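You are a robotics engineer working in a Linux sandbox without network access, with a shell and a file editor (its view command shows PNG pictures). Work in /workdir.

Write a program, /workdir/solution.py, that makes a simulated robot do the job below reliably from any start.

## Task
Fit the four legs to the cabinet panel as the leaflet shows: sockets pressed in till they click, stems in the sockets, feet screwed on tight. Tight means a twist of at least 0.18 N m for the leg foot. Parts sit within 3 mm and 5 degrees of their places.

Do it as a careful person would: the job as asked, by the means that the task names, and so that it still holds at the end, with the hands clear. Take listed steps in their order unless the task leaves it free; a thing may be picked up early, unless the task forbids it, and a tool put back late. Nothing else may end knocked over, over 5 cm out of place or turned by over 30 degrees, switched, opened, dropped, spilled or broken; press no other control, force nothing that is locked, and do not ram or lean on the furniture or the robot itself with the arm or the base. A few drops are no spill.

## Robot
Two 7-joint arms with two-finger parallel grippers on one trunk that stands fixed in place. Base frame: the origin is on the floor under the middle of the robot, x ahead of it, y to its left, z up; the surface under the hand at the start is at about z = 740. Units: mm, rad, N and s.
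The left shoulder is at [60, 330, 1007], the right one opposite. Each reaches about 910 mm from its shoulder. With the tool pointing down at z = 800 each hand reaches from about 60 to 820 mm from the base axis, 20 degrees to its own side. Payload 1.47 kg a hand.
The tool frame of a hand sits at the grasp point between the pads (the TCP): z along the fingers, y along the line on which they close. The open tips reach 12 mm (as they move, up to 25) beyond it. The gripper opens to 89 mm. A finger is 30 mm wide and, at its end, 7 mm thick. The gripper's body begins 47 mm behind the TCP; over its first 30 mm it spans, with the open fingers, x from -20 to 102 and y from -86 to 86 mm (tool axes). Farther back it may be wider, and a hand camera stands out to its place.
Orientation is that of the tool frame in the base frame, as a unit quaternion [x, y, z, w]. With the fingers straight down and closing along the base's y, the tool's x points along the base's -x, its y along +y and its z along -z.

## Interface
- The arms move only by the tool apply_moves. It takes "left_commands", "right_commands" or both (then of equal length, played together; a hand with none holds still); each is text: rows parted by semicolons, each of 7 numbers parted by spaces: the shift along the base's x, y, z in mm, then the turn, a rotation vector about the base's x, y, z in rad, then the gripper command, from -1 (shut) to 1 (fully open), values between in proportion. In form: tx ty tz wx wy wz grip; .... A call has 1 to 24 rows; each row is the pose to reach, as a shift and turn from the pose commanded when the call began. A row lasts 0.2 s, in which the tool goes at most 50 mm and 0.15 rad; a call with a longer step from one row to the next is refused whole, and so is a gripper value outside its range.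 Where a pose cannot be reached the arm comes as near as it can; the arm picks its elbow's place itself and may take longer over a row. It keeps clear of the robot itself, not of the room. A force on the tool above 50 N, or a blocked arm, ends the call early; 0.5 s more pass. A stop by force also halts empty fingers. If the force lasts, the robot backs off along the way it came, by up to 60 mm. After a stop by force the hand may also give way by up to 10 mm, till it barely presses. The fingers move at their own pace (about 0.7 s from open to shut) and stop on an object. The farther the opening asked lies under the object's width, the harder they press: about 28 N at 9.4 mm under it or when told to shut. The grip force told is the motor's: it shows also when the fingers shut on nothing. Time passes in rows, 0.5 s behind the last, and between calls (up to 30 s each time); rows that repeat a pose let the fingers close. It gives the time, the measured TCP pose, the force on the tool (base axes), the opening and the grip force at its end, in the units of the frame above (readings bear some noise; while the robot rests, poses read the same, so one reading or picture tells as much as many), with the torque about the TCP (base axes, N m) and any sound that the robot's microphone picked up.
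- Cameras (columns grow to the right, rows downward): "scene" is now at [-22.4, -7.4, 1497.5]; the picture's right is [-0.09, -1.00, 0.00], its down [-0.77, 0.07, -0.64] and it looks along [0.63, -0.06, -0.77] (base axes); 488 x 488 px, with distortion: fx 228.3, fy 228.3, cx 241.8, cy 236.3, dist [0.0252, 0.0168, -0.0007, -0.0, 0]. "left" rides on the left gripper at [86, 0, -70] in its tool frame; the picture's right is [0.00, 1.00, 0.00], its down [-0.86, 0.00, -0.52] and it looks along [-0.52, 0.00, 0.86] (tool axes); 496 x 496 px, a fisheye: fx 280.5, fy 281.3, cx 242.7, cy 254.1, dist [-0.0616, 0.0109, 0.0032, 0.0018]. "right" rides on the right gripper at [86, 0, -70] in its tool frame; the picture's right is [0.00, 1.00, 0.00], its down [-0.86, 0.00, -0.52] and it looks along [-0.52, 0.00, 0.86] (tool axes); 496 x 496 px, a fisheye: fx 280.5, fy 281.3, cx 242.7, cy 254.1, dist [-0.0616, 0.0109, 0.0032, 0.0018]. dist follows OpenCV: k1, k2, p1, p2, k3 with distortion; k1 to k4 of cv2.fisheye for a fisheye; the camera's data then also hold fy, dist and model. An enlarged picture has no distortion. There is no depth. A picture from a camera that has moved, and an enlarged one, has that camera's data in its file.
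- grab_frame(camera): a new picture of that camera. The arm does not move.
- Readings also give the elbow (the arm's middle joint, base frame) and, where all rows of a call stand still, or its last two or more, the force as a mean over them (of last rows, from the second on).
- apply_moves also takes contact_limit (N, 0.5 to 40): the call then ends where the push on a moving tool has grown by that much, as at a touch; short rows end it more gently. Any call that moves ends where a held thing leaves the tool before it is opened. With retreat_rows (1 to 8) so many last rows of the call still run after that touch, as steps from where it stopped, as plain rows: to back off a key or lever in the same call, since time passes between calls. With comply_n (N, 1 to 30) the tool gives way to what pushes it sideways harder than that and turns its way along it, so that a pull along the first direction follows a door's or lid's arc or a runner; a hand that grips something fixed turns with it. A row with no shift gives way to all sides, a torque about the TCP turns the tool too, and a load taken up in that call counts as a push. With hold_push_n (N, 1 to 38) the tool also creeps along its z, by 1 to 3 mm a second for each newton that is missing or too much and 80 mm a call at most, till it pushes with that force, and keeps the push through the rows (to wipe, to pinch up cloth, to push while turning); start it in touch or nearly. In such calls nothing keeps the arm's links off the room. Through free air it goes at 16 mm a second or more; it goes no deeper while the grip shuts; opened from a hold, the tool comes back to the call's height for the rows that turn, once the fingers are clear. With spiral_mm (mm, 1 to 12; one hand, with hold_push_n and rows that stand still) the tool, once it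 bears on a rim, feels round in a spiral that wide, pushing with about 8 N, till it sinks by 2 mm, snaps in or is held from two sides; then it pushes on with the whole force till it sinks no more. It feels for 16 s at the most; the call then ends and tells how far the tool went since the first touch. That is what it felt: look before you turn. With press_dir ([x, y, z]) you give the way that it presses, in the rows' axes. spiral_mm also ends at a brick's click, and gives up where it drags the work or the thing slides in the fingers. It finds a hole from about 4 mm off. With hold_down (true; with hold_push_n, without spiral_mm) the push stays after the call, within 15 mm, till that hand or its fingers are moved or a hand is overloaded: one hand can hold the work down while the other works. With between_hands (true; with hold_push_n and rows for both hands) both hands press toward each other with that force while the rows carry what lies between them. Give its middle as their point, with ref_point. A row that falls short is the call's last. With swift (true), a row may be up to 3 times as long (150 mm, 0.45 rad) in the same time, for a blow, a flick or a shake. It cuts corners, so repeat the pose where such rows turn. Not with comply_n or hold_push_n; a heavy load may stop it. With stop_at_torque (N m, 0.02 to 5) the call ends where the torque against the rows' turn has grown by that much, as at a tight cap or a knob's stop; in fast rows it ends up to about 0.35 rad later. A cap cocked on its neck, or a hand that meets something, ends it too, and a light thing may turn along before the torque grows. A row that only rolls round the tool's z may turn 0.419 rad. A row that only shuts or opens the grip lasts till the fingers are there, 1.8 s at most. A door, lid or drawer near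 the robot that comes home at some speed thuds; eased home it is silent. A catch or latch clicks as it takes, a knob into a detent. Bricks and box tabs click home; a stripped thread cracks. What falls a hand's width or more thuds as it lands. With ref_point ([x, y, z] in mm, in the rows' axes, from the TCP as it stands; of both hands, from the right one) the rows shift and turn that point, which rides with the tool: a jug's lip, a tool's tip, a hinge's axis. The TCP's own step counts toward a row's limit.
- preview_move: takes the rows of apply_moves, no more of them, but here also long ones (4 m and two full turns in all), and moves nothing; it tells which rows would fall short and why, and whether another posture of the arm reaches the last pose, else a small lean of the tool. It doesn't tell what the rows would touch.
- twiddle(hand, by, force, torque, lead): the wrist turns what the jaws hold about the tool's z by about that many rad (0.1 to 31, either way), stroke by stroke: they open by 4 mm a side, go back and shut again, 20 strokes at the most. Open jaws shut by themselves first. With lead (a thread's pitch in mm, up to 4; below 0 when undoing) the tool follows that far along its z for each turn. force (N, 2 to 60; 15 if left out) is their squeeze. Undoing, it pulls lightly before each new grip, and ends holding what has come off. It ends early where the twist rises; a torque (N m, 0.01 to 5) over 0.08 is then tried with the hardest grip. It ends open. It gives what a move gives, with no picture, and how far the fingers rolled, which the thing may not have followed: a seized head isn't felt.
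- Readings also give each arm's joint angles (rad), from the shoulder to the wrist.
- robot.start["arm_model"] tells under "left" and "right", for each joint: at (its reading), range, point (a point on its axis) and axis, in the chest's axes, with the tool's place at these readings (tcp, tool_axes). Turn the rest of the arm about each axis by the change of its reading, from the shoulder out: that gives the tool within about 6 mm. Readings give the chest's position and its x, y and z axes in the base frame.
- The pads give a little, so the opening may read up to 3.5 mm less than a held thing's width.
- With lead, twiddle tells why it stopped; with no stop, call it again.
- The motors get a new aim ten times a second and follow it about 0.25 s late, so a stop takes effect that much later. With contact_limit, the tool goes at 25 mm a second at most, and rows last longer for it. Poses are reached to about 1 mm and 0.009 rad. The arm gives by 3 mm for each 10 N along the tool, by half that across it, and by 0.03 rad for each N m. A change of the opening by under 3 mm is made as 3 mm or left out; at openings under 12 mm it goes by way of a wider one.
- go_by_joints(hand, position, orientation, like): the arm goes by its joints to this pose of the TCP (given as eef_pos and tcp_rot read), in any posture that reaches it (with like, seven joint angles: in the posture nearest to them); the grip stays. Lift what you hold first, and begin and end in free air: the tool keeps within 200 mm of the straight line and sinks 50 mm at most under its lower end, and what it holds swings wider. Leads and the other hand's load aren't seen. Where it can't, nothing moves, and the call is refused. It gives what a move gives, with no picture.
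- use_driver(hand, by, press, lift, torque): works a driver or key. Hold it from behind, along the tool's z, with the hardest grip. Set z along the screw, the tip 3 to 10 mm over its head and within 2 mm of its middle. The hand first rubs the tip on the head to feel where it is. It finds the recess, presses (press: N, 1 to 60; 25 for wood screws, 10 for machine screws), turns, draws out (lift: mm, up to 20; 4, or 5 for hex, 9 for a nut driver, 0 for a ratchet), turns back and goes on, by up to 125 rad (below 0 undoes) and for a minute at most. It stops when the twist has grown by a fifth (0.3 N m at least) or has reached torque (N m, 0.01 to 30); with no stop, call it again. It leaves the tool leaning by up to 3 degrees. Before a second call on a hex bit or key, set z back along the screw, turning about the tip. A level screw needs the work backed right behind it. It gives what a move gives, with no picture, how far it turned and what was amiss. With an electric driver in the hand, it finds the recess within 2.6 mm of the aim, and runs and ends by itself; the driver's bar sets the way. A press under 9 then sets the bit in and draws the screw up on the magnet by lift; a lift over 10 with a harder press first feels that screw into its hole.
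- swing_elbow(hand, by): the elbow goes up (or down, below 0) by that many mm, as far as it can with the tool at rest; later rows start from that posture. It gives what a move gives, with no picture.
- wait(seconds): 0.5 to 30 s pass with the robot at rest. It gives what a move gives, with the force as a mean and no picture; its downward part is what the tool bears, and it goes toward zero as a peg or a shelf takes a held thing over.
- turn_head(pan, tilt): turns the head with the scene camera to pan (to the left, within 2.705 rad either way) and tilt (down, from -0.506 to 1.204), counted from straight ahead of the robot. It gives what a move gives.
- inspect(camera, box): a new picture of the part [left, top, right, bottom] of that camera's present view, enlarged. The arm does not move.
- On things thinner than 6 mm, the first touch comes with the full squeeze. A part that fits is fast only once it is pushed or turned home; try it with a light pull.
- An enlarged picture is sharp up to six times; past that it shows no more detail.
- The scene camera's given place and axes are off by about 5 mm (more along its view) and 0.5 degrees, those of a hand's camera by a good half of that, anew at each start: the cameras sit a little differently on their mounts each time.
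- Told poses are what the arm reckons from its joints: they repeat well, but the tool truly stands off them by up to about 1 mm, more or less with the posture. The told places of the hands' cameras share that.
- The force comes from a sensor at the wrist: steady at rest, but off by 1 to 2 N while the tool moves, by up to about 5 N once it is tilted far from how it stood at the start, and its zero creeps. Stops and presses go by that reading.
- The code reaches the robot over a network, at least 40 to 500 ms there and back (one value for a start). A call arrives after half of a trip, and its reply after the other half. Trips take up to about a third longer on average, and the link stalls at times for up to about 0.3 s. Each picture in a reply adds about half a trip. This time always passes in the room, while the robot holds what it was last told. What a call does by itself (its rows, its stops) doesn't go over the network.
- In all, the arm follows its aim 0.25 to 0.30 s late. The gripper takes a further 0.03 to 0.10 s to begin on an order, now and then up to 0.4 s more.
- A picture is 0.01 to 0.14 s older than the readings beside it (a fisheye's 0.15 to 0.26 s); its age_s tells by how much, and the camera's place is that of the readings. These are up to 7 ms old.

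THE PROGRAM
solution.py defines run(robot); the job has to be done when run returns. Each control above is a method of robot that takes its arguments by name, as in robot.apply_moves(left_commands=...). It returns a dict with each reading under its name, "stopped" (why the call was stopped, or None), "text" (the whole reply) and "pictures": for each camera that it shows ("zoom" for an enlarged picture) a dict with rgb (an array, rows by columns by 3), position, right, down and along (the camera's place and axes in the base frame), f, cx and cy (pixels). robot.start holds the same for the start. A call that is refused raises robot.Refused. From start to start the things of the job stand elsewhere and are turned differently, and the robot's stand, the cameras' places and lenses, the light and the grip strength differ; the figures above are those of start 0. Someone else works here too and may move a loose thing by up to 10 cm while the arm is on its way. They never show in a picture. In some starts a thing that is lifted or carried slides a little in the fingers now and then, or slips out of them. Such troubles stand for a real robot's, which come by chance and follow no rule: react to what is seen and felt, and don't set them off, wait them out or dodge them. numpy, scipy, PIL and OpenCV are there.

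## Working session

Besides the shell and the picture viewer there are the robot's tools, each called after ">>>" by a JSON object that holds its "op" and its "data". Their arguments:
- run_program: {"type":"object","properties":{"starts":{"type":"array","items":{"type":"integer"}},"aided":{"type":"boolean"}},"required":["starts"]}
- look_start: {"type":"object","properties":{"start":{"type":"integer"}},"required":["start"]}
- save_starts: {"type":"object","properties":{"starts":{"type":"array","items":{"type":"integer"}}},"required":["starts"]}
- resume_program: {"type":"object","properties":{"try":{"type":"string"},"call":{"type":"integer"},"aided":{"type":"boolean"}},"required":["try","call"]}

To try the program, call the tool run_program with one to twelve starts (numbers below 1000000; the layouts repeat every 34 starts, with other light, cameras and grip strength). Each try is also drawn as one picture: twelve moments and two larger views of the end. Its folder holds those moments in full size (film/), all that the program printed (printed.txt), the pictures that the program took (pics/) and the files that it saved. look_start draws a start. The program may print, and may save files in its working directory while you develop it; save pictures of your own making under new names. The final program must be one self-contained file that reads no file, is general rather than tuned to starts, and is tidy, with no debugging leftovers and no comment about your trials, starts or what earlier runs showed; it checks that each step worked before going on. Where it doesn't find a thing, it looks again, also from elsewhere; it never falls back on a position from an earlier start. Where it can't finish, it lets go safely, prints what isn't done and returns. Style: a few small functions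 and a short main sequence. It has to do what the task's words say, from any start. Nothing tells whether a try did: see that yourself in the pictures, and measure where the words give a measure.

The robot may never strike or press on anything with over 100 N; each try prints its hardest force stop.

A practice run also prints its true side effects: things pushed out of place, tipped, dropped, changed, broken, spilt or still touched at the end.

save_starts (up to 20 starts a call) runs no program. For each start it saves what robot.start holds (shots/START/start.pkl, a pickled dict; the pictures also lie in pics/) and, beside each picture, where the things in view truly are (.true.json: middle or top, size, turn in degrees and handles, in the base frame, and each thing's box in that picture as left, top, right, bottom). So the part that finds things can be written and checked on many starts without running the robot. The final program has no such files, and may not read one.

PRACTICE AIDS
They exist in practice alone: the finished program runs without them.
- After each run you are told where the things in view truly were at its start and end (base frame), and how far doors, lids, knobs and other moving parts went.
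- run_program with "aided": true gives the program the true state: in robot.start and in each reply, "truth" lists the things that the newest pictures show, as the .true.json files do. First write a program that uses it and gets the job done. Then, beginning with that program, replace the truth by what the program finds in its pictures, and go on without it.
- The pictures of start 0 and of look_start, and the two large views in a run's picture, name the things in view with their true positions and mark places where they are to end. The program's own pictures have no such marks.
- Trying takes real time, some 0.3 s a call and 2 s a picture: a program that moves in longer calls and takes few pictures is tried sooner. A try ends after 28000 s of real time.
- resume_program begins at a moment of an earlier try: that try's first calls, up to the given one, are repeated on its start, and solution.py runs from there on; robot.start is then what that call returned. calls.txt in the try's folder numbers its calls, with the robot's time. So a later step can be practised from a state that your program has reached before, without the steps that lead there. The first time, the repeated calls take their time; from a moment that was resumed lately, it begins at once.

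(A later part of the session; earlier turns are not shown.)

```bash
cd /workdir && cat a_geo.py b_vis.py
```

```text
"""Fits four legs to the cabinet panel: first the sockets, then the stems, then the screwed feet.

The panel's holes give its pose and calibrate the cameras. Parts are found by laying their outlines on the
edges in pictures; each is measured again before it is gripped, in the fingers, and once it is fitted.
Whenever a step has not worked, the hands are freed and the bench is surveyed anew.
Units are mm, rad, N and N m; a pose is a 4 x 4 matrix, in the base frame unless told otherwise.
"""
from collections import namedtuple
from copy import copy
from dataclasses import dataclass, field
from itertools import combinations, permutations, product

import cv2
import numpy as np
from scipy.optimize import least_squares
from scipy.spatial.distance import cdist
from scipy.spatial.transform import Rotation

TABLE = 740.0
PANEL = TABLE + 30.0
UP = np.array([0.0, 0.0, 1.0])


class Trouble(Exception):
    """A step did not work."""


# ---------------------------------------------------------------- geometry

def turn(vector):
    return Rotation.from_rotvec(vector).as_matrix()


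def about_z(angle):
    return turn(UP * angle)


def wrap(angle, period=2 * np.pi):
    return (angle + period / 2) % period - period / 2


def heading(vector):
    return np.arctan2(vector[1], vector[0])


def frame(position=(0, 0, 0), rotation=np.eye(3)):
    pose = np.eye(4)
    pose[:3, :3], pose[:3, 3] = rotation, position
    return pose


def place(pose, points):
    """Takes points out of a pose's own frame."""
    return np.asarray(points, float) @ pose[:3, :3].T + pose[:3, 3]


def local(pose, points):
    """Takes points into a pose's own frame."""
    return (np.asarray(points, float) - pose[:3, 3]) @ pose[:3, :3]


def raised(pose, by):
    return frame(UP * by) @ pose


def tool_axes(yaw, pitch=0.0):
    """Fingers down and closing level; pitch swings the fingertips toward the camera's side."""
    return about_z(yaw) @ turn([0, pitch, 0]) @ np.diag([-1.0, 1.0, -1.0])


def box(low, high):
    """The corners of a box."""
    return np.array(list(product(*zip(low, high))), float)


def bounds(points, margin=0.0):
    return box(points.min(0) - margin, points.max(0) + margin)


def distance_to(corners, points):
    """How far points lie outside a box."""
    over = np.abs(points - corners.mean(0)) - np.ptp(corners, axis=0) / 2
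    return np.linalg.norm(np.maximum(over, 0), axis=-1) + np.minimum(over.max(-1), 0)


def ring(radius, count=40, phase=0.0):
    angles = phase + np.arange(count) * 2 * np.pi / count
    return radius * np.c_[np.cos(angles), np.sin(angles)]


def prism(outline, *levels):
    return np.vstack([np.c_[outline, np.full(len(outline), z)] for z in levels])


def rounded(half_x, half_y, radius):
    """The outline of a rectangle with round corners."""
    corner = ring(radius, 32, np.pi / 32)
    return corner + np.sign(corner) * [half_x - radius, half_y - radius]


def filled(body):
    """Points in and on an upright prism."""
    low, high = body[:, 2].min(), body[:, 2].max()
    outline = body[body[:, 2] == low, :2]
    closed = np.vstack([outline, outline[:1]])
    along = np.r_[0, np.cumsum(np.linalg.norm(np.diff(closed, axis=0), axis=1))]
    rim = np.transpose([np.interp(np.arange(0, along[-1], 5), along, each) for each in closed.T])
    return prism(np.vstack([rim, rim[::2] / 2]), *np.linspace(low, high, int((high - low) / 8) + 2))


# ---------------------------------------------------------------- the things of the job

# In the panel's frame: origin in the middle of its upper face, y along its length.
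CORNERS = np.array([[x, y, 0.0] for x in (75, -75) for y in (140, -140)])
HOLES = np.array([corner + [0, y, 0] for corner in CORNERS for y in (0, -26, 26)])
SLAB = box([-120, -190, -18], [120, 190, 0])
BOARD = box([-140, -215, -30], [140, 215, -18])
CLAMPS = [box([-15, 170, -18], [15, 220, 8]), box([-15, -220, -18], [15, -170, 8])]
FIXTURE_EDGES = np.vstack([np.linspace(a, b, 70) for solid in [SLAB, BOARD, *CLAMPS] for a, b in combinations(solid[1::2], 2)])
BENCH = box([-212, -615, -30], [440, 615, -30])

# In each thing's own frame, origin at its base: convex bodies for its outline, the rims of its ends, points to keep clear of.
SHAPES = {
    "socket": [np.vstack([prism(rounded(36, 23, 12), 11, 14.5), prism(rounded(35.5, 22.5, 11.5), 15)]),
               np.vstack([prism(ring(21), 15, 34.4), prism(ring(20.4), 35)]), prism(ring(9), 0, 11),
               prism(ring(3.5, 12) + [26, 0], 1, 11), prism(ring(3.5, 12) - [26, 0], 1, 11)],
    "stem": [prism(ring(16.15, 6, np.pi / 6), 0, 20.7), prism(ring(17), 20.7, 84.4),
             np.vstack([prism(ring(13.75), 84.4, 98.5), prism(ring(12.3), 100)])],
    "foot": [prism(ring(18.2), 0, 18.7), np.vstack([prism(ring(26.2), 18.7, 27.7), prism(ring(24.2), 30)])],
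    "leaflet": [box([-210, -1, 0], [210, 1, 297])],
}
END_FACES = {"socket": [prism(ring(18.85, 6, np.pi / 6), 35)], "foot": [prism(ring(14.5), 0)],
             "stem": [prism(ring(12.3), 100), prism(ring(16.15, 6, np.pi / 6), 0)]}
CLOUDS = {kind: np.vstack([filled(body) for body in shape]) for kind, shape in SHAPES.items()}
CLOUDS["leaflet"] = prism(np.linspace([-210, 0], [210, 0], 36), *range(0, 298, 11))
HEIGHT = {kind: np.vstack(shape)[:, 2].max() for kind, shape in SHAPES.items()}
SYMMETRY = {"socket": np.pi, "stem": np.pi / 3, "foot": 1e-6}
SEAT = {"socket": -10, "stem": 5, "foot": 90}  # height of a fitted part's base over the panel, in the leaflet's order
DEPTH = {"socket": 10, "stem": 20, "foot": 15}  # how far a part goes in


class Part:
    """A thing of one of the SHAPES at a pose."""

    def __init__(self, kind, pose):
        self.kind, self.pose = kind, pose

    @classmethod
    def about(cls, kind, middle, axes):
        return cls(kind, frame(middle - axes[:, 2] * HEIGHT[kind] / 2, axes))

    @property
    def bodies(self):
        return [place(self.pose, body) for body in SHAPES[self.kind]]

    @property
    def points(self):
        return place(self.pose, CLOUDS[self.kind])

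    @property
    def middle(self):
        return place(self.pose, UP * HEIGHT[self.kind] / 2)

    @property
    def upright(self):
        return self.pose[2, 2] > 0.995

    def straightened(self):
        return Part.about(self.kind, self.middle, about_z(heading(self.pose[:3, 0])))


# ---------------------------------------------------------------- cameras

class View:
    """A pinhole picture with the pose of its camera."""

    def __init__(self, image, pose, focus, centre):
        self.image, self.pose, self.focus, self.centre = image, pose, focus, np.array(centre)

    def pixels(self, points):
        points = local(self.pose, points)
        return self.centre + self.focus * points[..., :2] / np.maximum(points[..., 2:], 1.0)

    def on_level(self, pixels, z):
        """The points at height z that show at these pixels."""
        flat = (np.asarray(pixels, float) - self.centre) / self.focus
        ray = flat @ self.pose[:3, :2].T + self.pose[:3, 2]
        return self.pose[:3, 3] + ray * (z - self.pose[2, 3]) / np.minimum(ray[..., 2:], -1e-3)

    def inset(self, pixels):
        """How far pixels lie inside the picture's border."""
        return np.minimum(pixels, np.array(self.image.shape[1::-1]) - 1 - pixels).min(-1)

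    def sample(self, pixels):
        pixels = pixels.astype(np.float32)
        return cv2.remap(self.image, pixels[..., 0], pixels[..., 1], cv2.INTER_LINEAR)

    def grid(self):
        return np.dstack(np.indices(self.image.shape[:2])[::-1])

    def from_above(self, middle, half, step):
        """The same picture as if the camera looked straight down at a rectangle round middle."""
        eye = self.pose[:3, 3]
        size = (2 * np.array(half) / step).astype(int)
        centre = (size - 1) / 2 + (middle[:2] - eye[:2]) / step
        axes = np.array([[0.0, -1, 0], [-1, 0, 0], [0, 0, -1]])
        flat = View(np.zeros(size), frame(eye, axes), (eye[2] - middle[2]) / step, centre[::-1])
        flat.image = self.sample(self.pixels(flat.on_level(flat.grid(), middle[2])))
        return flat


def camera_pose(picture):
    axes = np.array([picture["right"], picture["down"], picture["along"]]).T
    return frame(picture["position"], Rotation.from_matrix(axes).as_matrix())


class Camera:
    """One of the robot's cameras, with how it truly sits off its told pose."""

    def __init__(self, robot, name):
        self.robot, self.name, self.lens = robot, name, robot.start["pictures"][name]
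        self.mount_error = np.eye(4)

    def raw_pixels(self, pose, points):
        """Where points show in the camera's own, distorted picture."""
        points, k = local(pose, points), self.lens["dist"]
        across = np.hypot(points[:, 0], points[:, 1]) + 1e-9
        angle = np.arctan2(across, points[:, 2])
        if self.lens["model"] == "fisheye":
            radius = angle * np.polyval([k[3], k[2], k[1], k[0], 1], angle ** 2)
        else:
            radius = np.tan(np.minimum(angle, 1.0))
            radius = radius * np.polyval([k[1], k[0], 1], radius ** 2)
        return [self.lens["cx"], self.lens["cy"]] + self.lens["f"] * points[:, :2] * (radius / across)[:, None]

    def picture(self, pose, points):
        """An enlarged picture that holds the points."""
        size = len(self.lens["rgb"])
        pixels = np.clip(self.raw_pixels(pose @ self.mount_error, points), 0, size - 1)
        middle, half = (pixels.max(0) + pixels.min(0)) / 2, max(np.ptp(pixels, axis=0).max() / 2, size / 12)
        corners = [int(edge) for edge in np.clip(np.r_[middle - half, middle + half], 0, size - 1)]
        shot = self.robot.inspect(camera=self.name, box=corners)["pictures"]["zoom"]
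        return View(shot["rgb"].astype(np.float32), camera_pose(shot) @ self.mount_error, shot["f"], [shot["cx"], shot["cy"]])


# ---------------------------------------------------------------- the panel's holes

def holes_in(view, middle, half, step):
    """Centres and radii (x, y, r) of the round dark spots on the panel's level."""
    flat = view.from_above(middle, half, step)
    grey = cv2.GaussianBlur(flat.image.mean(2), (0, 0), 0.7)
    white = cv2.morphologyEx(grey, cv2.MORPH_CLOSE, np.ones((2 * int(14 / step) + 1,) * 2, np.uint8))
    dark = (grey < 0.74 * white) & (white > 0.75 * np.percentile(white, 95))
    found = []
    for contour in cv2.findContours(dark.astype(np.uint8), cv2.RETR_LIST, cv2.CHAIN_APPROX_NONE)[0]:
        if len(contour) * step > 15:
            points = flat.on_level(contour[:, 0], PANEL)[:, :2]
            x, y, _ = np.linalg.lstsq(np.c_[2 * points, np.ones(len(points))], (points ** 2).sum(1), rcond=None)[0]
            radii = np.hypot(*(points - [x, y]).T)
            if radii.std() < 0.1 + 0.45 * step + 0.02 * radii.mean() and 3 < radii.mean() < 12:
                found.append([x, y, radii.mean()])
    return np.array(found).reshape(-1, 3)


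def panel_from(spots):
    """The panel's pose, if enough of the spots lie as its holes do."""
    best, most = None, 6
    for (a, b), (c, d) in product(permutations(spots[spots[:, 2] > 7, :2], 2), combinations(CORNERS, 2)):
        axes = about_z(heading(b - a) - heading(d - c))
        pose = frame([*(a + b) / 2, PANEL] - axes @ (c + d) / 2, axes)
        count = (cdist(place(pose, HOLES)[:, :2], spots[:, :2]).min(1) < 9).sum()
        if count > most and axes[0, 0] > 0:
            best, most = pose, count
    return best


def match_holes(spots, panel):
    """The spots that are holes of the panel, on its level, and those holes' numbers."""
    holes = place(panel, HOLES)[:, :2]
    shifts = [spot - hole for spot in spots[spots[:, 2] > 7, :2] for hole in holes[::3] if np.hypot(*(spot - hole)) < 40]
    if not shifts:
        return np.zeros((0, 3)), np.zeros(0, int)
    apart = cdist(spots[:, :2] - np.median(shifts, axis=0), holes)
    near = apart.min(1) < 7
    return np.c_[spots[near, :2], np.full(near.sum(), PANEL)], apart.argmin(1)[near]


def calibrate(camera, views, panel, leeway, step):
    """Finds how a camera sits off its told pose from the panel's holes; returns the panel's pose, refined within leeway."""
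    sightings = [(view, *match_holes(holes_in(view, panel[:3, 3], (150, 220), step), panel)) for view in views]
    if sum(len(numbers) for _, _, numbers in sightings) < 3 + 3 * len(views):
        raise Trouble(f"the {camera.name} camera sees too few of the panel's holes")

    def poses(values):
        return frame(values[:3], turn(values[3:6])), panel @ frame([*values[6:8], 0], about_z(values[8]))

    def misses(values):
        error, moved = poses(values)
        apart = [View(None, view.pose @ error, view.focus, view.centre).on_level(view.pixels(spots), PANEL)
                 - place(moved, HOLES[numbers]) for view, spots, numbers in sightings]
        return np.r_[np.vstack(apart).ravel() / step, values / [8, 8, 8, 0.012, 0.012, 0.012, leeway, leeway, leeway / 300]]

    fit = least_squares(misses, np.zeros(9), loss="soft_l1", x_scale="jac")
    log("calibrate", camera.name, [len(n) for _, _, n in sightings], fit.x[:3], np.degrees(fit.x[3:6]), poses(fit.x)[1][:3, 3], "rms %.2f" % (step * fit.fun[:-9].std()))  # DEV
    error, moved = poses(fit.x)
    camera.mount_error = camera.mount_error @ error
    return moved


# ---------------------------------------------------------------- fitting an outline

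@dataclass(order=True)
class Find:
    """A part as pictures show it: how much speaks for it, and the share of its outline on edges."""
    score: float
    share: float
    part: Part = field(compare=False)


def hull_of(view, points):
    """The points that outline a convex body in a picture, and their pixels."""
    pixels = view.pixels(points)
    order = cv2.convexHull(pixels.astype(np.float32), clockwise=False, returnPoints=False)[:, 0]
    return points[order], pixels[order]


def outward(corners):
    """The normals and lengths of a polygon's sides."""
    along = np.roll(corners, -1, 0) - corners
    length = np.linalg.norm(along, axis=1) + 1e-9
    return np.c_[along[:, 1], -along[:, 0]] / length[:, None], length


def within(corners, pixels, margin):
    normals = outward(corners)[0]
    return (pixels @ normals.T - (corners * normals).sum(1)).max(1) < margin


def silhouette(view, bodies, covers, spacing=4.0):
    """Points along the visible outline of convex bodies, and their outward normals in the picture."""
    hulls = [hull_of(view, body) for body in [*bodies, *covers]]
    found = []
    for points, corners in hulls[:len(bodies)]:
        normals, length = outward(corners)
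        ends = np.cumsum(length)
        at = np.arange(spacing / 2, ends[-1], spacing)
        edge = np.searchsorted(ends, at)
        back = ((ends[edge] - at) / length[edge])[:, None]
        samples = points[edge] * back + np.roll(points, -1, 0)[edge] * (1 - back)
        pixels = view.pixels(samples)
        hidden = [within(other, pixels, 1.5) for _, other in hulls if other is not corners]
        found.append(np.c_[samples, normals[edge]][~np.any([view.inset(pixels) < 4, *hidden], axis=0)])
    return np.hsplit(np.vstack(found), [3])


def edges_near(view, pixels, normals, reach):
    """How far along each normal the likeliest edge lies (pixels), and its contrast."""
    steps = np.arange(-np.ceil(reach) - 2, np.ceil(reach) + 2.1, 0.5)
    sideways = normals[:, None, ::-1] * [1, -1]
    line = pixels[:, None] + normals[:, None] * steps[:, None]
    colour = sum(view.sample(line + sideways * k) for k in (-1.5, 0, 1.5)) / 3 + 20
    slope, between = colour[:, 4:] - colour[:, :-4], colour[:, 2:-2]
    tint = slope - slope.mean(2, keepdims=True) * between / between.mean(2, keepdims=True)
    contrast = np.hypot(slope.mean(2), 2.5 * np.linalg.norm(tint, axis=2)) / np.median(between.mean(2), axis=1, keepdims=True)
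    steps = steps[2:-2]
    peak = (contrast[:, 1:-1] >= contrast[:, :-2]) & (contrast[:, 1:-1] > contrast[:, 2:])
    best = (contrast[:, 1:-1] * peak * np.exp(-(steps[1:-1] / reach) ** 2)).argmax(1) + 1
    before, top, after = (contrast[np.arange(len(best)), best + k] for k in (-1, 0, 1))
    return steps[best] + np.clip(0.25 * (before - after) / np.minimum(before + after - 2 * top, -1e-6), -0.25, 0.25), top


def outline_misses(view, covers, part, axes, window):
    """For each point of an outline: its way to an edge, that edge's contrast, and how the six moves of the part shift it."""
    points, normals = silhouette(view, part.bodies, covers)
    if len(points) < 12:
        return np.zeros((12, 8))
    pixels = view.pixels(points)
    moves = [*axes.T, *(np.cross(axis, points - part.middle) for axis in axes.T)]
    slopes = [((view.pixels(points + 0.01 * move) - pixels) * normals).sum(1) * 100 for move in moves]
    return np.transpose([*edges_near(view, pixels, normals, window), *slopes])


def fit_outline(sights, part, freedom, reach=5.0, axes=np.eye(3)):
    """Moves a part onto the edges in sights: pictures, each with the bodies that cover some of it.

    Freedom is its leeway along the axes and about them. Returns the moved part and the share of its outline on edges.
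    """
    freedom, total = np.array(freedom) + 1e-6, np.zeros(6)
    scale = np.mean([view.focus / max(local(view.pose, part.middle)[2], 50) for view, _ in sights])
    for window in np.geomspace(reach * scale, 2.5, 9):
        rows = np.vstack([outline_misses(view, covers, part, axes, window) for view, covers in sights])
        miss, contrast, slopes, step = rows[:, 0], rows[:, 1], rows[:, 2:], np.zeros(6)
        for spread in (window / 2, window / 4, window / 4, window / 4):
            weight = np.minimum(contrast / 0.2, 1) / (1 + ((miss - slopes @ step) / spread) ** 2) ** 2 / spread ** 2 / 4
            weighted = slopes.T * weight
            step = np.linalg.solve(weighted @ slopes + np.diag(freedom ** -2), weighted @ miss - total / freedom ** 2)
        total += step
        part = Part(part.kind, frame(part.middle + axes @ step[:3], turn(axes @ step[3:])) @ frame(-part.middle) @ part.pose)
    return part, np.mean((np.abs(miss - slopes @ step) < 0.7 + 0.2 * scale) & (contrast > 0.06))


def ends_show(sights, part):
    """How well the pictures bear out the rims of a part's ends that face the camera, from -0.3 to 0.7."""
    found = []
    for (view, covers), face in product(sights, END_FACES[part.kind]):
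        rim = place(part.pose, face)
        facing, sight = rim.mean(0) - part.middle, view.pose[:3, 3] - rim.mean(0)
        points, normals = silhouette(view, [rim], covers)
        if facing @ sight > 0.25 * np.linalg.norm(facing) * np.linalg.norm(sight) and len(points):
            miss, contrast = edges_near(view, view.pixels(points), normals, 3)
            found += list((np.abs(miss) < 1.5) & (contrast > 0.06))
    return np.mean(found) - 0.3 if found else 0


def best_fit(sights, guesses, freedom, reach, axes=np.eye(3)):
    """The best of the fits that begin at the guesses and, for a stem, at each turn of its hexagon."""
    def rated(part, share):
        length = sum(len(silhouette(view, part.bodies, covers)[0]) for view, covers in sights)
        return Find(length ** 0.5 * share ** 2 * (1 + ends_show(sights, part)), share, part)

    best = max(rated(*fit_outline(sights, guess, freedom, reach, axes)) for guess in guesses)
    if best.part.kind != "stem":
        return best
    turned = [Part("stem", best.part.pose @ frame(rotation=about_z(angle))) for angle in (0.26, 0.52, 0.79)]
    return max([best] + [rated(*fit_outline(sights, other, freedom, 2, axes)) for other in turned], key=lambda find: find.share)


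# ---------------------------------------------------------------- finding the loose parts

STEP = 1.25  # mm a pixel in a plan of the bench
WOOD = 100  # the grey that a plan gives the bench's wood
RESTS = {  # how far a part at rest may be tipped, and over which of its sides, in degrees
    "socket": [(0, 0), (180, 0), (38, 0), (96, 0), (127, 90)],
    "stem": [(0, 0), (90, 0), (180, 0)],
    "foot": [(0, 0), (180, 0), (67, 0), (90, 0)],
}
LEVEL = [10, 10, 0, 0, 0, 0.2]  # the leeway of a part that stands on something level
ANYHOW = [10, 10, 10, 0.2, 0.2, 0.2]


def ways_to_rest(kind):
    """Groups of like orientations in which a part can rest: tipped over one of its sides, then turned about the vertical."""
    for tip, side in RESTS[kind]:
        tipped = turn([np.radians(tip), 0, 0]) @ about_z(np.radians(side))
        yaws = range(0, 180, 15) if tip % 180 or kind == "socket" else [0]
        for first in (0, 180) if tip % 180 else (0,):
            yield [about_z(np.radians(first + yaw)) @ tipped for yaw in yaws]


def beyond_panel(panel, point):
    """How far outside the panel's edge a point lies."""
    return (np.abs(local(panel, point)[:2]) - SLAB[-1, :2]).max()


def level_at(panel, point):
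    return PANEL if beyond_panel(panel, point) < 0 else TABLE


def covers_of(view, point, panel, others):
    """The bodies that may hide some of a part at a point, or merge with it."""
    behind = beyond_panel(panel, point) > 0 and (point - view.pose[:3, 3])[:2] @ (point - panel[:3, 3])[:2] > 0
    near = [body for other in others if np.linalg.norm(other.middle - point) < 260 for body in other.bodies[:3]]
    return near + [place(panel, SLAB)] if behind else near


def paint(view, bodies, grow=0):
    """Which pixels of a picture the bodies take."""
    mask = np.zeros(view.image.shape[:2], np.uint8)
    for body in bodies:
        cv2.fillConvexPoly(mask, np.round(hull_of(view, body)[1] * 16).astype(np.int32), 1, shift=4)
    return cv2.dilate(mask, np.ones((2 * grow + 1,) * 2, np.uint8)) > 0


def mosaic(views, panel):
    """Pictures from one place joined into a plan of the bench, with its wood turned grey."""
    bench = place(panel, BENCH)
    total, weights = 0.0, 1e-6
    for view in views:
        plan = view.from_above(bench.mean(0), np.ptp(bench, axis=0)[:2] / 2 + 15, STEP)
        weight = np.maximum(view.inset(view.pixels(plan.on_level(plan.grid(), TABLE))), 0)[..., None]
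        colours = plan.image[(weight[..., 0] > 0) & paint(plan, [bench])] + 4
        tint = colours[:, 2] / colours[:, 0]
        wood = np.median(colours[tint < 1.15 * np.percentile(tint, 20)], axis=0)
        total, weights = total + weight * (plan.image + 4) * WOOD / wood, weights + weight
    plan.image = np.where(weights > 1e-3, total / weights, WOOD).astype(np.float32)
    return plan


def not_wood(plan):
    """Where a plan is off the wood's colour, and its brightness."""
    colour = cv2.GaussianBlur(plan.image, (0, 0), 0.8)
    light = colour.mean(2)
    return (colour[..., 2] > 1.14 * colour[..., 0]) | (light < 42), light


def plastic_in(plan, panel, leaflet, known=()):
    """How much each pixel speaks for a further part; before the panel and the leaflet, a part is the darker."""
    foreign, light = not_wood(plan)
    pale = [paint(plan, [place(panel, SLAB)], 2), paint(plan, leaflet.bodies, 2)]
    white = cv2.morphologyEx(light, cv2.MORPH_CLOSE, np.ones((75, 75), np.uint8))
    plastic = foreign & (light < np.select(pale, [0.68 * white, 0.85 * white], 135))
    solid = cv2.morphologyEx(plastic.astype(np.uint8), cv2.MORPH_OPEN, np.ones((5, 5), np.uint8))
    unexplained = paint(plan, [place(panel, BENCH)]) & ~paint(plan, [body for part in known for body in part.bodies], 2)
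    return np.float32(np.where(solid, 1, np.select(pale, [-1, -0.3], -2)) * unexplained)


def resting(kind, axes, pixel, view, panel):
    """A part with these axes at rest on the bench or the panel, with its middle at a pixel."""
    middle = axes[:, 2] * HEIGHT[kind] / 2
    rise = middle[2] - (np.vstack(SHAPES[kind]) @ axes[2]).min()
    level = level_at(panel, view.on_level(pixel, PANEL + rise))
    return Part(kind, frame(view.on_level(pixel, level + rise) - middle, axes))


def best_match(plan, panel, evidence, spot, kind, orientations):
    """The resting part that covers a spot and most of the evidence round it, and that evidence."""
    half, matches = int(max(HEIGHT[kind], 60) / STEP), []
    window = View(np.zeros((2 * half + 1,) * 2), plan.pose, plan.focus, plan.centre - spot + half)
    around = cv2.getRectSubPix(np.float32(evidence), (4 * half + 1,) * 2, tuple(map(float, spot)))
    for axes in orientations:
        stencil = paint(window, resting(kind, axes, spot, plan, panel).bodies).astype(np.float32)
        _, gain, _, at = cv2.minMaxLoc(cv2.matchTemplate(around, stencil, cv2.TM_CCORR) * stencil[::-1, ::-1])
        matches.append((resting(kind, axes, spot + at - half, plan, panel), gain))
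    return max(matches, key=lambda match: match[1])


def find_leaflet(plan, panel):
    """The pale sheet that leans back behind the panel."""
    foreign, light = not_wood(plan)
    evidence = np.where(foreign, light > 75, -1) * (paint(plan, [place(panel, BENCH)]) & ~paint(plan, [place(panel, SLAB)]))
    leaning = [about_z(np.radians(yaw)) @ turn([np.radians(25), 0, 0]) for yaw in range(60, 121, 4)]
    leaflet = best_match(plan, panel, evidence, plan.pixels(place(panel, [300, 0, 100])), "leaflet", leaning)[0]
    return fit_outline([(plan, [])], leaflet, LEVEL, 10)[0]


def guesses_at(plan, panel, evidence, spot, kinds):
    """The resting parts that could be the plastic at a spot."""
    matches = [best_match(plan, panel, evidence, spot, kind, group) for kind in kinds for group in ways_to_rest(kind)]
    return [guess for guess, gain in matches if gain > max([250] + [0.6 * other for _, other in matches])]


def missing_kinds(known):
    return [kind for kind in SEAT if sum(part.kind == kind for part in known) < len(CORNERS)]


def find_parts(plan, panel, leaflet, known, least_share):
    """Explains the plastic in a plan, from the camera outward, by parts of the missing kinds; the most distinct come first."""
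    evidence, grid, found = plastic_in(plan, panel, leaflet, known), plan.grid(), []
    untried = (cv2.blur(1.0 * (evidence > 0), (13, 13)) > 0.9) & ~paint(plan, leaflet.bodies)
    while untried.any():
        spot = grid[untried][np.linalg.norm(grid[untried] - plan.centre, axis=1).argmin()]
        untried[untried] = np.linalg.norm(grid[untried] - spot, axis=1) > 15 / STEP
        others = known + [each.part for each in found]
        fits = [fit_outline([(plan, covers_of(plan, guess.middle, panel, others))], guess, LEVEL)
                for guess in guesses_at(plan, panel, evidence, spot, missing_kinds(known))]
        best = max((Find(evidence[paint(plan, part.bodies)].sum() * share ** 2 * (1.25 if part.upright else 1), share, part)
                    for part, share in fits if share > least_share), default=None)
        if best and best.score > 700 * least_share ** 2:
            found.append(best)
            evidence[paint(plan, best.part.bodies)] = 0
            untried &= ~paint(plan, best.part.bodies, 4)
    return sorted(found, reverse=True)


def likely_poses(plans, kind, middle):
    """Poses near a point in which a part covers most of the evidence in plans from several sides, the best three of each tilt."""
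    plans = [plan.from_above(middle, (151, 151), 2.0) for plan in plans]
    spots = np.mgrid[-60:61:3, -60:61:3, TABLE + 12:TABLE + 150:4].reshape(3, -1).T + middle * [1, 1, 0]
    pixels = [tuple(plan.pixels(spots).round().astype(int).clip(0, 150).T[::-1]) for plan in plans]
    likely = []
    for tilt in (0, 20, 40, 65, 90, 115, 140, 160, 180):
        matches = []
        for yaw, spin in product(range(0, 360, 15), (0, 45, 90, 135) if kind == "socket" and tilt % 180 else (0,)):
            axes = Rotation.from_euler("ZXZ", [yaw, tilt, spin], degrees=True).as_matrix()
            stencils = [paint(plan, Part.about(kind, middle, axes).bodies)[35:-35, 35:-35].astype(np.float32) for plan in plans]
            gains = sum(cv2.filter2D(plan.image, -1, stencil)[at] for plan, stencil, at in zip(plans, stencils, pixels))
            matches.append((gains.max(), Part.about(kind, spots[gains.argmax()], axes)))
        likely += sorted(matches, key=lambda match: -match[0])[:3]
    return [part for _, part in sorted(likely, key=lambda match: -match[0])]


def pose_from(sights, plans, kind, middle, guesses):
    """The pose of a part at rest near a point that best explains the edges and the evidence of several views."""
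    levels = np.array([TABLE, PANEL] + [guess.points[:, 2].min() for guess in guesses])

    def rated(part, share):
        gain = sum(plan.image[paint(plan, part.bodies)].sum() for plan in plans)
        rests = np.abs(part.points[:, 2].min() - levels).min() < 4
        return Find(max(gain, 1) * share ** 2 * (1 + ends_show(sights, part)) * (1 if rests else 0.65), share, part)

    def refined(part, flip):
        middles = part.middle + np.outer(np.linspace(-0.16, 0.16, 5) * HEIGHT[kind], part.pose[:3, 2])
        end = best_fit(sights, [Part.about(kind, each, part.pose[:3, :3] * flip) for each in middles], ANYHOW, 4)
        return rated(end.part, end.share)

    guesses = guesses + likely_poses(plans, kind, likely_poses(plans, kind, middle)[0].middle)
    rough = sorted((rated(*fit_outline(sights, guess, ANYHOW, 6)) for guess in guesses), reverse=True)
    return max(refined(find.part, flip) for find in rough[:3] for flip in (1, [1, -1, -1]))
```

```bash
cd /workdir && cat c_hand.py z_dev.py
```

```text
# ---------------------------------------------------------------- a hand

ARM_LENGTH = 648.8  # from the shoulder to the forearm's end
BODY = [box([-40, -86, -130], [40, 86, -47]), box([0, -30, -130], [110, 30, -47]), box([-55, -55, -300], [55, 55, -130])]


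def tip_reach(gap):
    """How far the fingertips reach beyond the TCP."""
    return 25.5 - 13.5 * (max(gap, 0) / 89) ** 2.5


def fingers(gap, opening):
    """The room that the fingers and their links take between two openings, as boxes in the tool's frame."""
    tip = tip_reach(gap)
    return [box([-half, side * gap / 2, low], [half, side * (opening / 2 + thick), high])
            for half, thick, low, high in ((15, 8, tip - 9, tip), (15, 14, -15, tip - 9), (19, 42, -47, -15)) for side in (1, -1)]


class Hand:
    """One arm: its latest readings, what it can reach, and its moves."""

    def __init__(self, robot, name):
        self.robot, self.name, self.side = robot, name, 1 if name == "left" else -1
        self.reading, self.opening = robot.start, 89.0
        self.shoulder = np.add(robot.start["chest position"], robot.start["arm_model"][name]["point"][0])
        self.camera = Camera(robot, name)
        self.camera_seat = np.linalg.inv(self.pose) @ camera_pose(self.camera.lens)
        self.load, self.grasp = None, None  # the held part, in the tool's frame, and how it was gripped

    def read(self, what):
        return np.array(self.reading[f"{self.name}_{what}"])

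    @property
    def pose(self):
        return frame(self.read("eef_pos"), Rotation.from_quat(self.read("tcp_rot")).as_matrix())

    @property
    def held(self):
        return Part(self.load.kind, self.pose @ self.load.pose)

    @property
    def holding(self):
        return self.read("grip_force") > 8 and self.read("finger_gap") > 20

    @property
    def covers(self):
        """What the hand hides from its own camera."""
        gap = self.read("finger_gap")
        return [place(self.pose, body) for body in fingers(gap, gap) + [box([-20, -40, -60], [19, 40, -42.5])]]

    @property
    def parked(self):
        return self.pose[0, 3] < 230

    @property
    def roll(self):
        """The last joint's angle, counted about the tool's z."""
        return -self.side * self.read("joint angles")[6]

    def roll_at(self, pose):
        """About the roll that a pose needs."""
        return -heading(-local(pose, self.shoulder))

    def wrist_at(self, pose):
        """Where the forearm ends, in the tool's frame."""
        return about_z(-self.roll_at(pose)) @ [-76, 0, 0] - UP * 247

    def slack(self, pose):
        """How much of the arm's length a pose leaves to spare."""
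        return ARM_LENGTH - np.linalg.norm(local(pose, self.shoulder) - self.wrist_at(pose))

    def boxes(self, pose, gap, opening):
        """The room that the hand and wrist take at a pose, in the tool's frame."""
        return fingers(gap, opening) + BODY + [bounds(self.wrist_at(pose)[None], 55)]

    def outward(self, pose):
        """The sine of the tool's lean away from the shoulder."""
        away = pose[:2, 3] - self.shoulder[:2]
        return pose[:2, 2] @ away / np.linalg.norm(away)

    def strain(self, pose):
        """What speaks against a pose for the wrist."""
        return abs(self.roll_at(pose)) + 50 * max(self.outward(pose) - 0.65, 0)

    def reaches(self, pose):
        """Whether the arm can take a pose and lift from it, with the tool not nearly in line with the forearm."""
        slack = min(self.slack(pose), self.slack(raised(pose, 50)))
        most_outward = 0.8 if slack < 25 else 0.7 if slack < 45 else 0.35
        return slack > 10 and abs(self.roll_at(pose)) < 2.8 and self.outward(pose) < most_outward

    def within_reach(self, pose):
        """The pose, leaned away from the shoulder as far as the arm's length calls for."""
        away = np.cross(pose[:3, 3] - self.shoulder, UP)
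        leaned = (frame(pose[:3, 3], turn(away / np.linalg.norm(away) * lean) @ pose[:3, :3]) for lean in np.arange(0, 0.7, 0.01))
        return next((option for option in leaned if self.slack(option) > 8), pose)

    def play(self, poses, **options):
        """Goes through the poses, a row each; tells whether nothing stopped it."""
        base, grip = self.pose, np.clip(self.opening / 44.5 - 1, -1, 1)
        for first in range(0, len(poses), 24):
            rows = [[*(pose - base)[:3, 3], *Rotation.from_matrix(pose[:3, :3] @ base[:3, :3].T).as_rotvec(), grip]
                    for pose in poses[first:first + 24]]
            text = ";".join(" ".join(f"{value:.4f}" for value in row) for row in rows)
            try:
                self.reading = self.robot.apply_moves(**{self.name + "_commands": text}, **options)
            except self.robot.Refused as refusal:
                raise Trouble(f"a move of the {self.name} hand was refused: {refusal}")
            show(self, f"play {len(rows)} {options or ''}", quiet=not options)  # DEV
            if self.reading["stopped"]:
                return False
            base = poses[first + len(rows) - 1]
        return True

    def path(self, start, goal, step):
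        """Rows that ease from start to goal by step mm at the most, rolling the way that the last joint allows."""
        shift, change = (goal - start)[:3, 3], start[:3, :3].T @ goal[:3, :3]
        roll = np.arctan2(change[1, 0] - change[0, 1], change[0, 0] + change[1, 1])
        swing = Rotation.from_matrix(change @ about_z(-roll)).as_rotvec()
        if abs(roll) > 0.5:
            wanted = self.roll_at(goal) - self.roll
            roll = wanted + wrap(roll - wanted)
        rows = max(np.linalg.norm(shift) / step, np.hypot(np.linalg.norm(swing), roll) / 0.115)
        count = int(rows) + 2 if rows > 0.15 else 1
        steps = np.minimum(np.minimum(np.arange(1, count + 1), np.arange(count, 0, -1)), 2)
        return [frame(start[:3, 3] + shift * share, start[:3, :3] @ turn(swing * share) @ about_z(roll * share))
                for share in np.cumsum(steps) / steps.sum()]

    def follow(self, rows, **options):
        """Goes through rows that lead through free air."""
        if not self.play(rows, **options):
            raise Trouble(f"the {self.name} hand was stopped: {self.reading['stopped']}")
        if np.abs((self.pose - rows[-1]) * [60, 60, 60, 1]).max() > 12:
            raise Trouble(f"the {self.name} hand fell short of its aim")

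    def move(self, *stops, step=20):
        """Goes straight from stop to stop."""
        stops = [self.pose, *stops]
        self.follow([row for start, goal in zip(stops, stops[1:]) for row in self.path(start, goal, step)])

    def creep(self, goal):
        """Goes to a pose among things, and makes good what is left of the way; tells whether no touch stopped it."""
        arrived = self.play(self.path(self.pose, goal, 10), contact_limit=8)
        if arrived:
            self.move(goal)
        return arrived

    def lifted(self, pose, height):
        return self.within_reach(raised(pose, max(height - pose[2, 3], 0)))

    def swing(self, goal, height):
        """Goes up to a height, then by the joints to a pose, which it takes with the elbow up."""
        if self.pose[2, 3] < height - 3:
            self.move(self.lifted(self.pose, height), step=40)
        like = [-self.side * heading(goal[:3, 3] - self.shoulder), 0.3, 0, 1.6, 0, 1.2, -self.side * self.roll_at(goal)]
        try:
            self.reading = self.robot.go_by_joints(hand=self.name, position=goal[:3, 3].tolist(), like=like,
                                                   orientation=Rotation.from_matrix(goal[:3, :3]).as_quat().tolist())
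            show(self, "swing", quiet=True)  # DEV
        except self.robot.Refused:
            log("REFUSED swing")  # DEV
            self.move(goal, step=40)

    def travel(self, goal, height):
        """Goes up to a height, across and down to the goal."""
        if self.parked or abs(self.read("joint angles")[2]) > 0.3:
            self.swing(self.lifted(goal, height + 40), height + 40)
            self.move(goal, step=30)
        else:
            self.move(self.lifted(self.pose, height), self.lifted(goal, height), goal, step=40)

    def park(self):
        """Goes out to the side, clear of the bench and of the scene camera's view."""
        if not self.parked:
            self.swing(frame([200, 620 * self.side, 1030], tool_axes(2.2 * self.side)), 975)

    def grip(self, opening):
        self.opening = opening
        self.play([self.pose])

    def press(self, force, seconds, **options):
        """Pushes along the fingers, giving way sideways."""
        return self.play([self.pose] * round(seconds * 5), hold_push_n=force, **(options or {"comply_n": 1.5}))

    def spin(self, angle, step, **options):
        """Turns about the tool's z, by step a row at the most."""
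        angles = np.linspace(0, angle, int(abs(angle) / step) + 2)[1:]
        return self.play([self.pose @ frame(rotation=about_z(each)) for each in angles], **options)

    def look(self, points):
        """An enlarged picture of the points, taken once the hand is at rest."""
        self.reading = self.robot.wait(seconds=0.8)
        return self.camera.picture(self.pose @ self.camera_seat, points)


import pickle, time, re
np.set_printoptions(precision=1, suppress=True, linewidth=200, floatmode='maxprec')
T0 = time.time()
LOG = open('log.txt', 'w', buffering=1); JLOG = open('joints.txt', 'w', buffering=1)
DEV = dict(truth=[], n=0, t=0, calls=0, data=[], drop={}, drops=0)
def log(*a):
    print(f"[{DEV['calls']} {DEV['t']:.0f}s]", *[round(float(x), 2) if isinstance(x, (float, np.floating)) else x for x in a], file=LOG)
def show(h, tag='', quiet=False):
    r = h.reading; n = h.name
    extra = [l.split('; the commanded')[0][:150] for l in r['text'].split('\n') if not l.startswith(('left_', 'right_', 'left j', 'right j', 'chest', 'head', 't:', 'truth', 'stops so far'))]
    print(DEV['calls'], n[0], np.round(r[n + '_eef_pos']), np.array2string(np.array(r[n + '_joint angles']), precision=2), r[n + '_elbow'], file=JLOG)
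    if quiet and not extra and not r['stopped']: return
    R = h.pose[:3, :3] @ np.diag([-1, 1, -1])
    log('  .' if not (quiet and (extra or r['stopped'])) else '  !', tag, n[0], r[n + '_eef_pos'], 'ypr', Rotation.from_matrix(R).as_euler('ZYX', degrees=True).round(1), 'roll %.2f' % h.roll, 'F', r[n + '_contact_force'], 'M', r[n + '_moment'], 'gap', r[n + '_finger_gap'], r[n + '_grip_force'], extra or '')
def pack(v): return dict(image=np.clip(v.image, 0, 255).astype(np.uint8), pose=v.pose, focus=v.focus, centre=v.centre)
def tilt_of(p): return np.degrees(np.arccos(np.clip(p.pose[2, 2], -1, 1)))
def near_truth(part):
    ts = [t for t in DEV['truth'] if part.kind in t['name'] and 'leaflet' not in t['name']]
    if not ts: return ''
    t = min(ts, key=lambda t: np.linalg.norm(part.middle - t['centre']))
    return f"err {part.middle - t['centre']} true tilt {t['tilt']}"
def keep(name, **d):
    DEV['n'] += 1
    pickle.dump(dict(d, truth=DEV['truth']), open(f"d{DEV['n']:03d}_{name}.pkl", 'wb'))
def state(bench): return dict(panel=bench.panel, leaflet=bench.leaflet.pose, legs=[{k: p.pose for k, p in leg.items()} for leg in bench.legs], loose=[(p.kind, p.pose, True) for p in bench.loose])
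def log_fit(tag, sights, before, find, hand=None):
    seen, share = find.part, find.share
    keep(tag.strip('?') + '_' + seen.kind, sights=[(pack(v), c) for v, c in sights], before=before.pose, seen=seen.pose, kind=seen.kind, hand=hand.pose if hand else None)
    log('  ' if tag != 'slid?' else '  !', tag, DEV['n'], seen.kind, seen.middle, 'moved', seen.middle - before.middle, 'tilt %.1f' % tilt_of(seen), 'share %.2f score %.1f' % (share, find.score), near_truth(seen))
def log_examine(bench, sights, plans, point, best):
    seen = best.part
    keep('examine_' + seen.kind, sights=[(pack(v), c) for v, c in sights], plans=[dict(image=p.image.astype(np.int8), pose=p.pose, focus=p.focus, centre=p.centre) for p in plans], point=point, seen=seen.pose, kind=seen.kind, **state(bench))
    log('EXAMINE', DEV['n'], seen.kind, seen.middle, 'moved', seen.middle - point, 'tilt %.1f' % tilt_of(seen), 'share %.2f score %.0f' % (best.share, best.score), near_truth(seen))
def log_grip(hand, part, grip):
    a = grip.pose[:3, :3].T @ part.pose[:3, 2]
    log('   grip lean %.0f slope %.0f pitch %.0f roll %.1f gap %d/%d slack %.0f' % (np.degrees(np.arccos(min(-grip.pose[2, 2], 1))), np.degrees(np.arcsin(grip.pose[2, 1])), np.degrees(np.arctan2(a[0], -a[2])), hand.roll_at(grip.pose), grip.gap, grip.opening, hand.slack(grip.pose)), 'tips at', local(part.pose, place(grip.pose, UP * tip_reach(grip.gap))))
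def log_search(bench, view):
    keep('search', view=pack(view), **state(bench)); log('SEARCH', DEV['n'])
def log_survey(bench, plan):
    keep('survey', view=pack(plan), **state(bench))
    log('SURVEY', DEV['n'], 'loose', len(bench.loose), 'all', len(bench.parts),
        '| unknown:', [(t['name'][4:7], t['centre'], t['tilt']) for t in DEV['truth'] if 'leaflet' not in t['name'] and min([99] + [np.linalg.norm(p.middle - t['centre']) for p in bench.parts]) > 6] or '')
def log_end(bench):
    bench.scene.robot.grab_frame(camera='scene')
    log('END', f'{time.time() - T0:.0f} s real', 'fitted', len(bench.parts) - len(bench.loose))
class Spy:
    def __init__(self, robot): self.robot = robot
    def __getattr__(self, name):
        f = getattr(self.robot, name)
        if name in ('start', 'Refused'): return f
        def call(**k):
            DEV['calls'] += 1
            r = f(**k)
            DEV['t'] = r.get('t', DEV['t'])
            if r.get('pictures'): DEV['truth'] = r.get('truth', [])
            return r
        return call
real_run = run
def run(robot):
    DEV['rng'] = np.random.default_rng(int(abs(np.sum(robot.start['pictures']['scene']['rgb'][::7, ::7].astype(int)))) + DEV.get('seed', 0))
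    real_run(Spy(robot))
real_follow = Hand.follow
def follow(self, rows, **options):
    """practice only: opens the fingers on the way, to try the recovery"""
    if self.load and not options and len(rows) > 8 and DEV['drop'].get(self.load.kind, 0) > 0 and DEV['rng'].random() < DEV.get('chance', 0.5):
        DEV['drop'][self.load.kind] -= 1
        k = int(min(DEV['rng'].uniform(3, len(rows) * 1.2), len(rows)))
        self.play(rows[:k]); log('TEST DROP', self.load.kind, self.held.middle, k, len(rows))
        self.opening = 80; self.play((rows[k:] + rows[-1:])[:3]); self.grip(80)
        raise Trouble('test drop')
    return real_follow(self, rows, **options)
Hand.follow = follow
```

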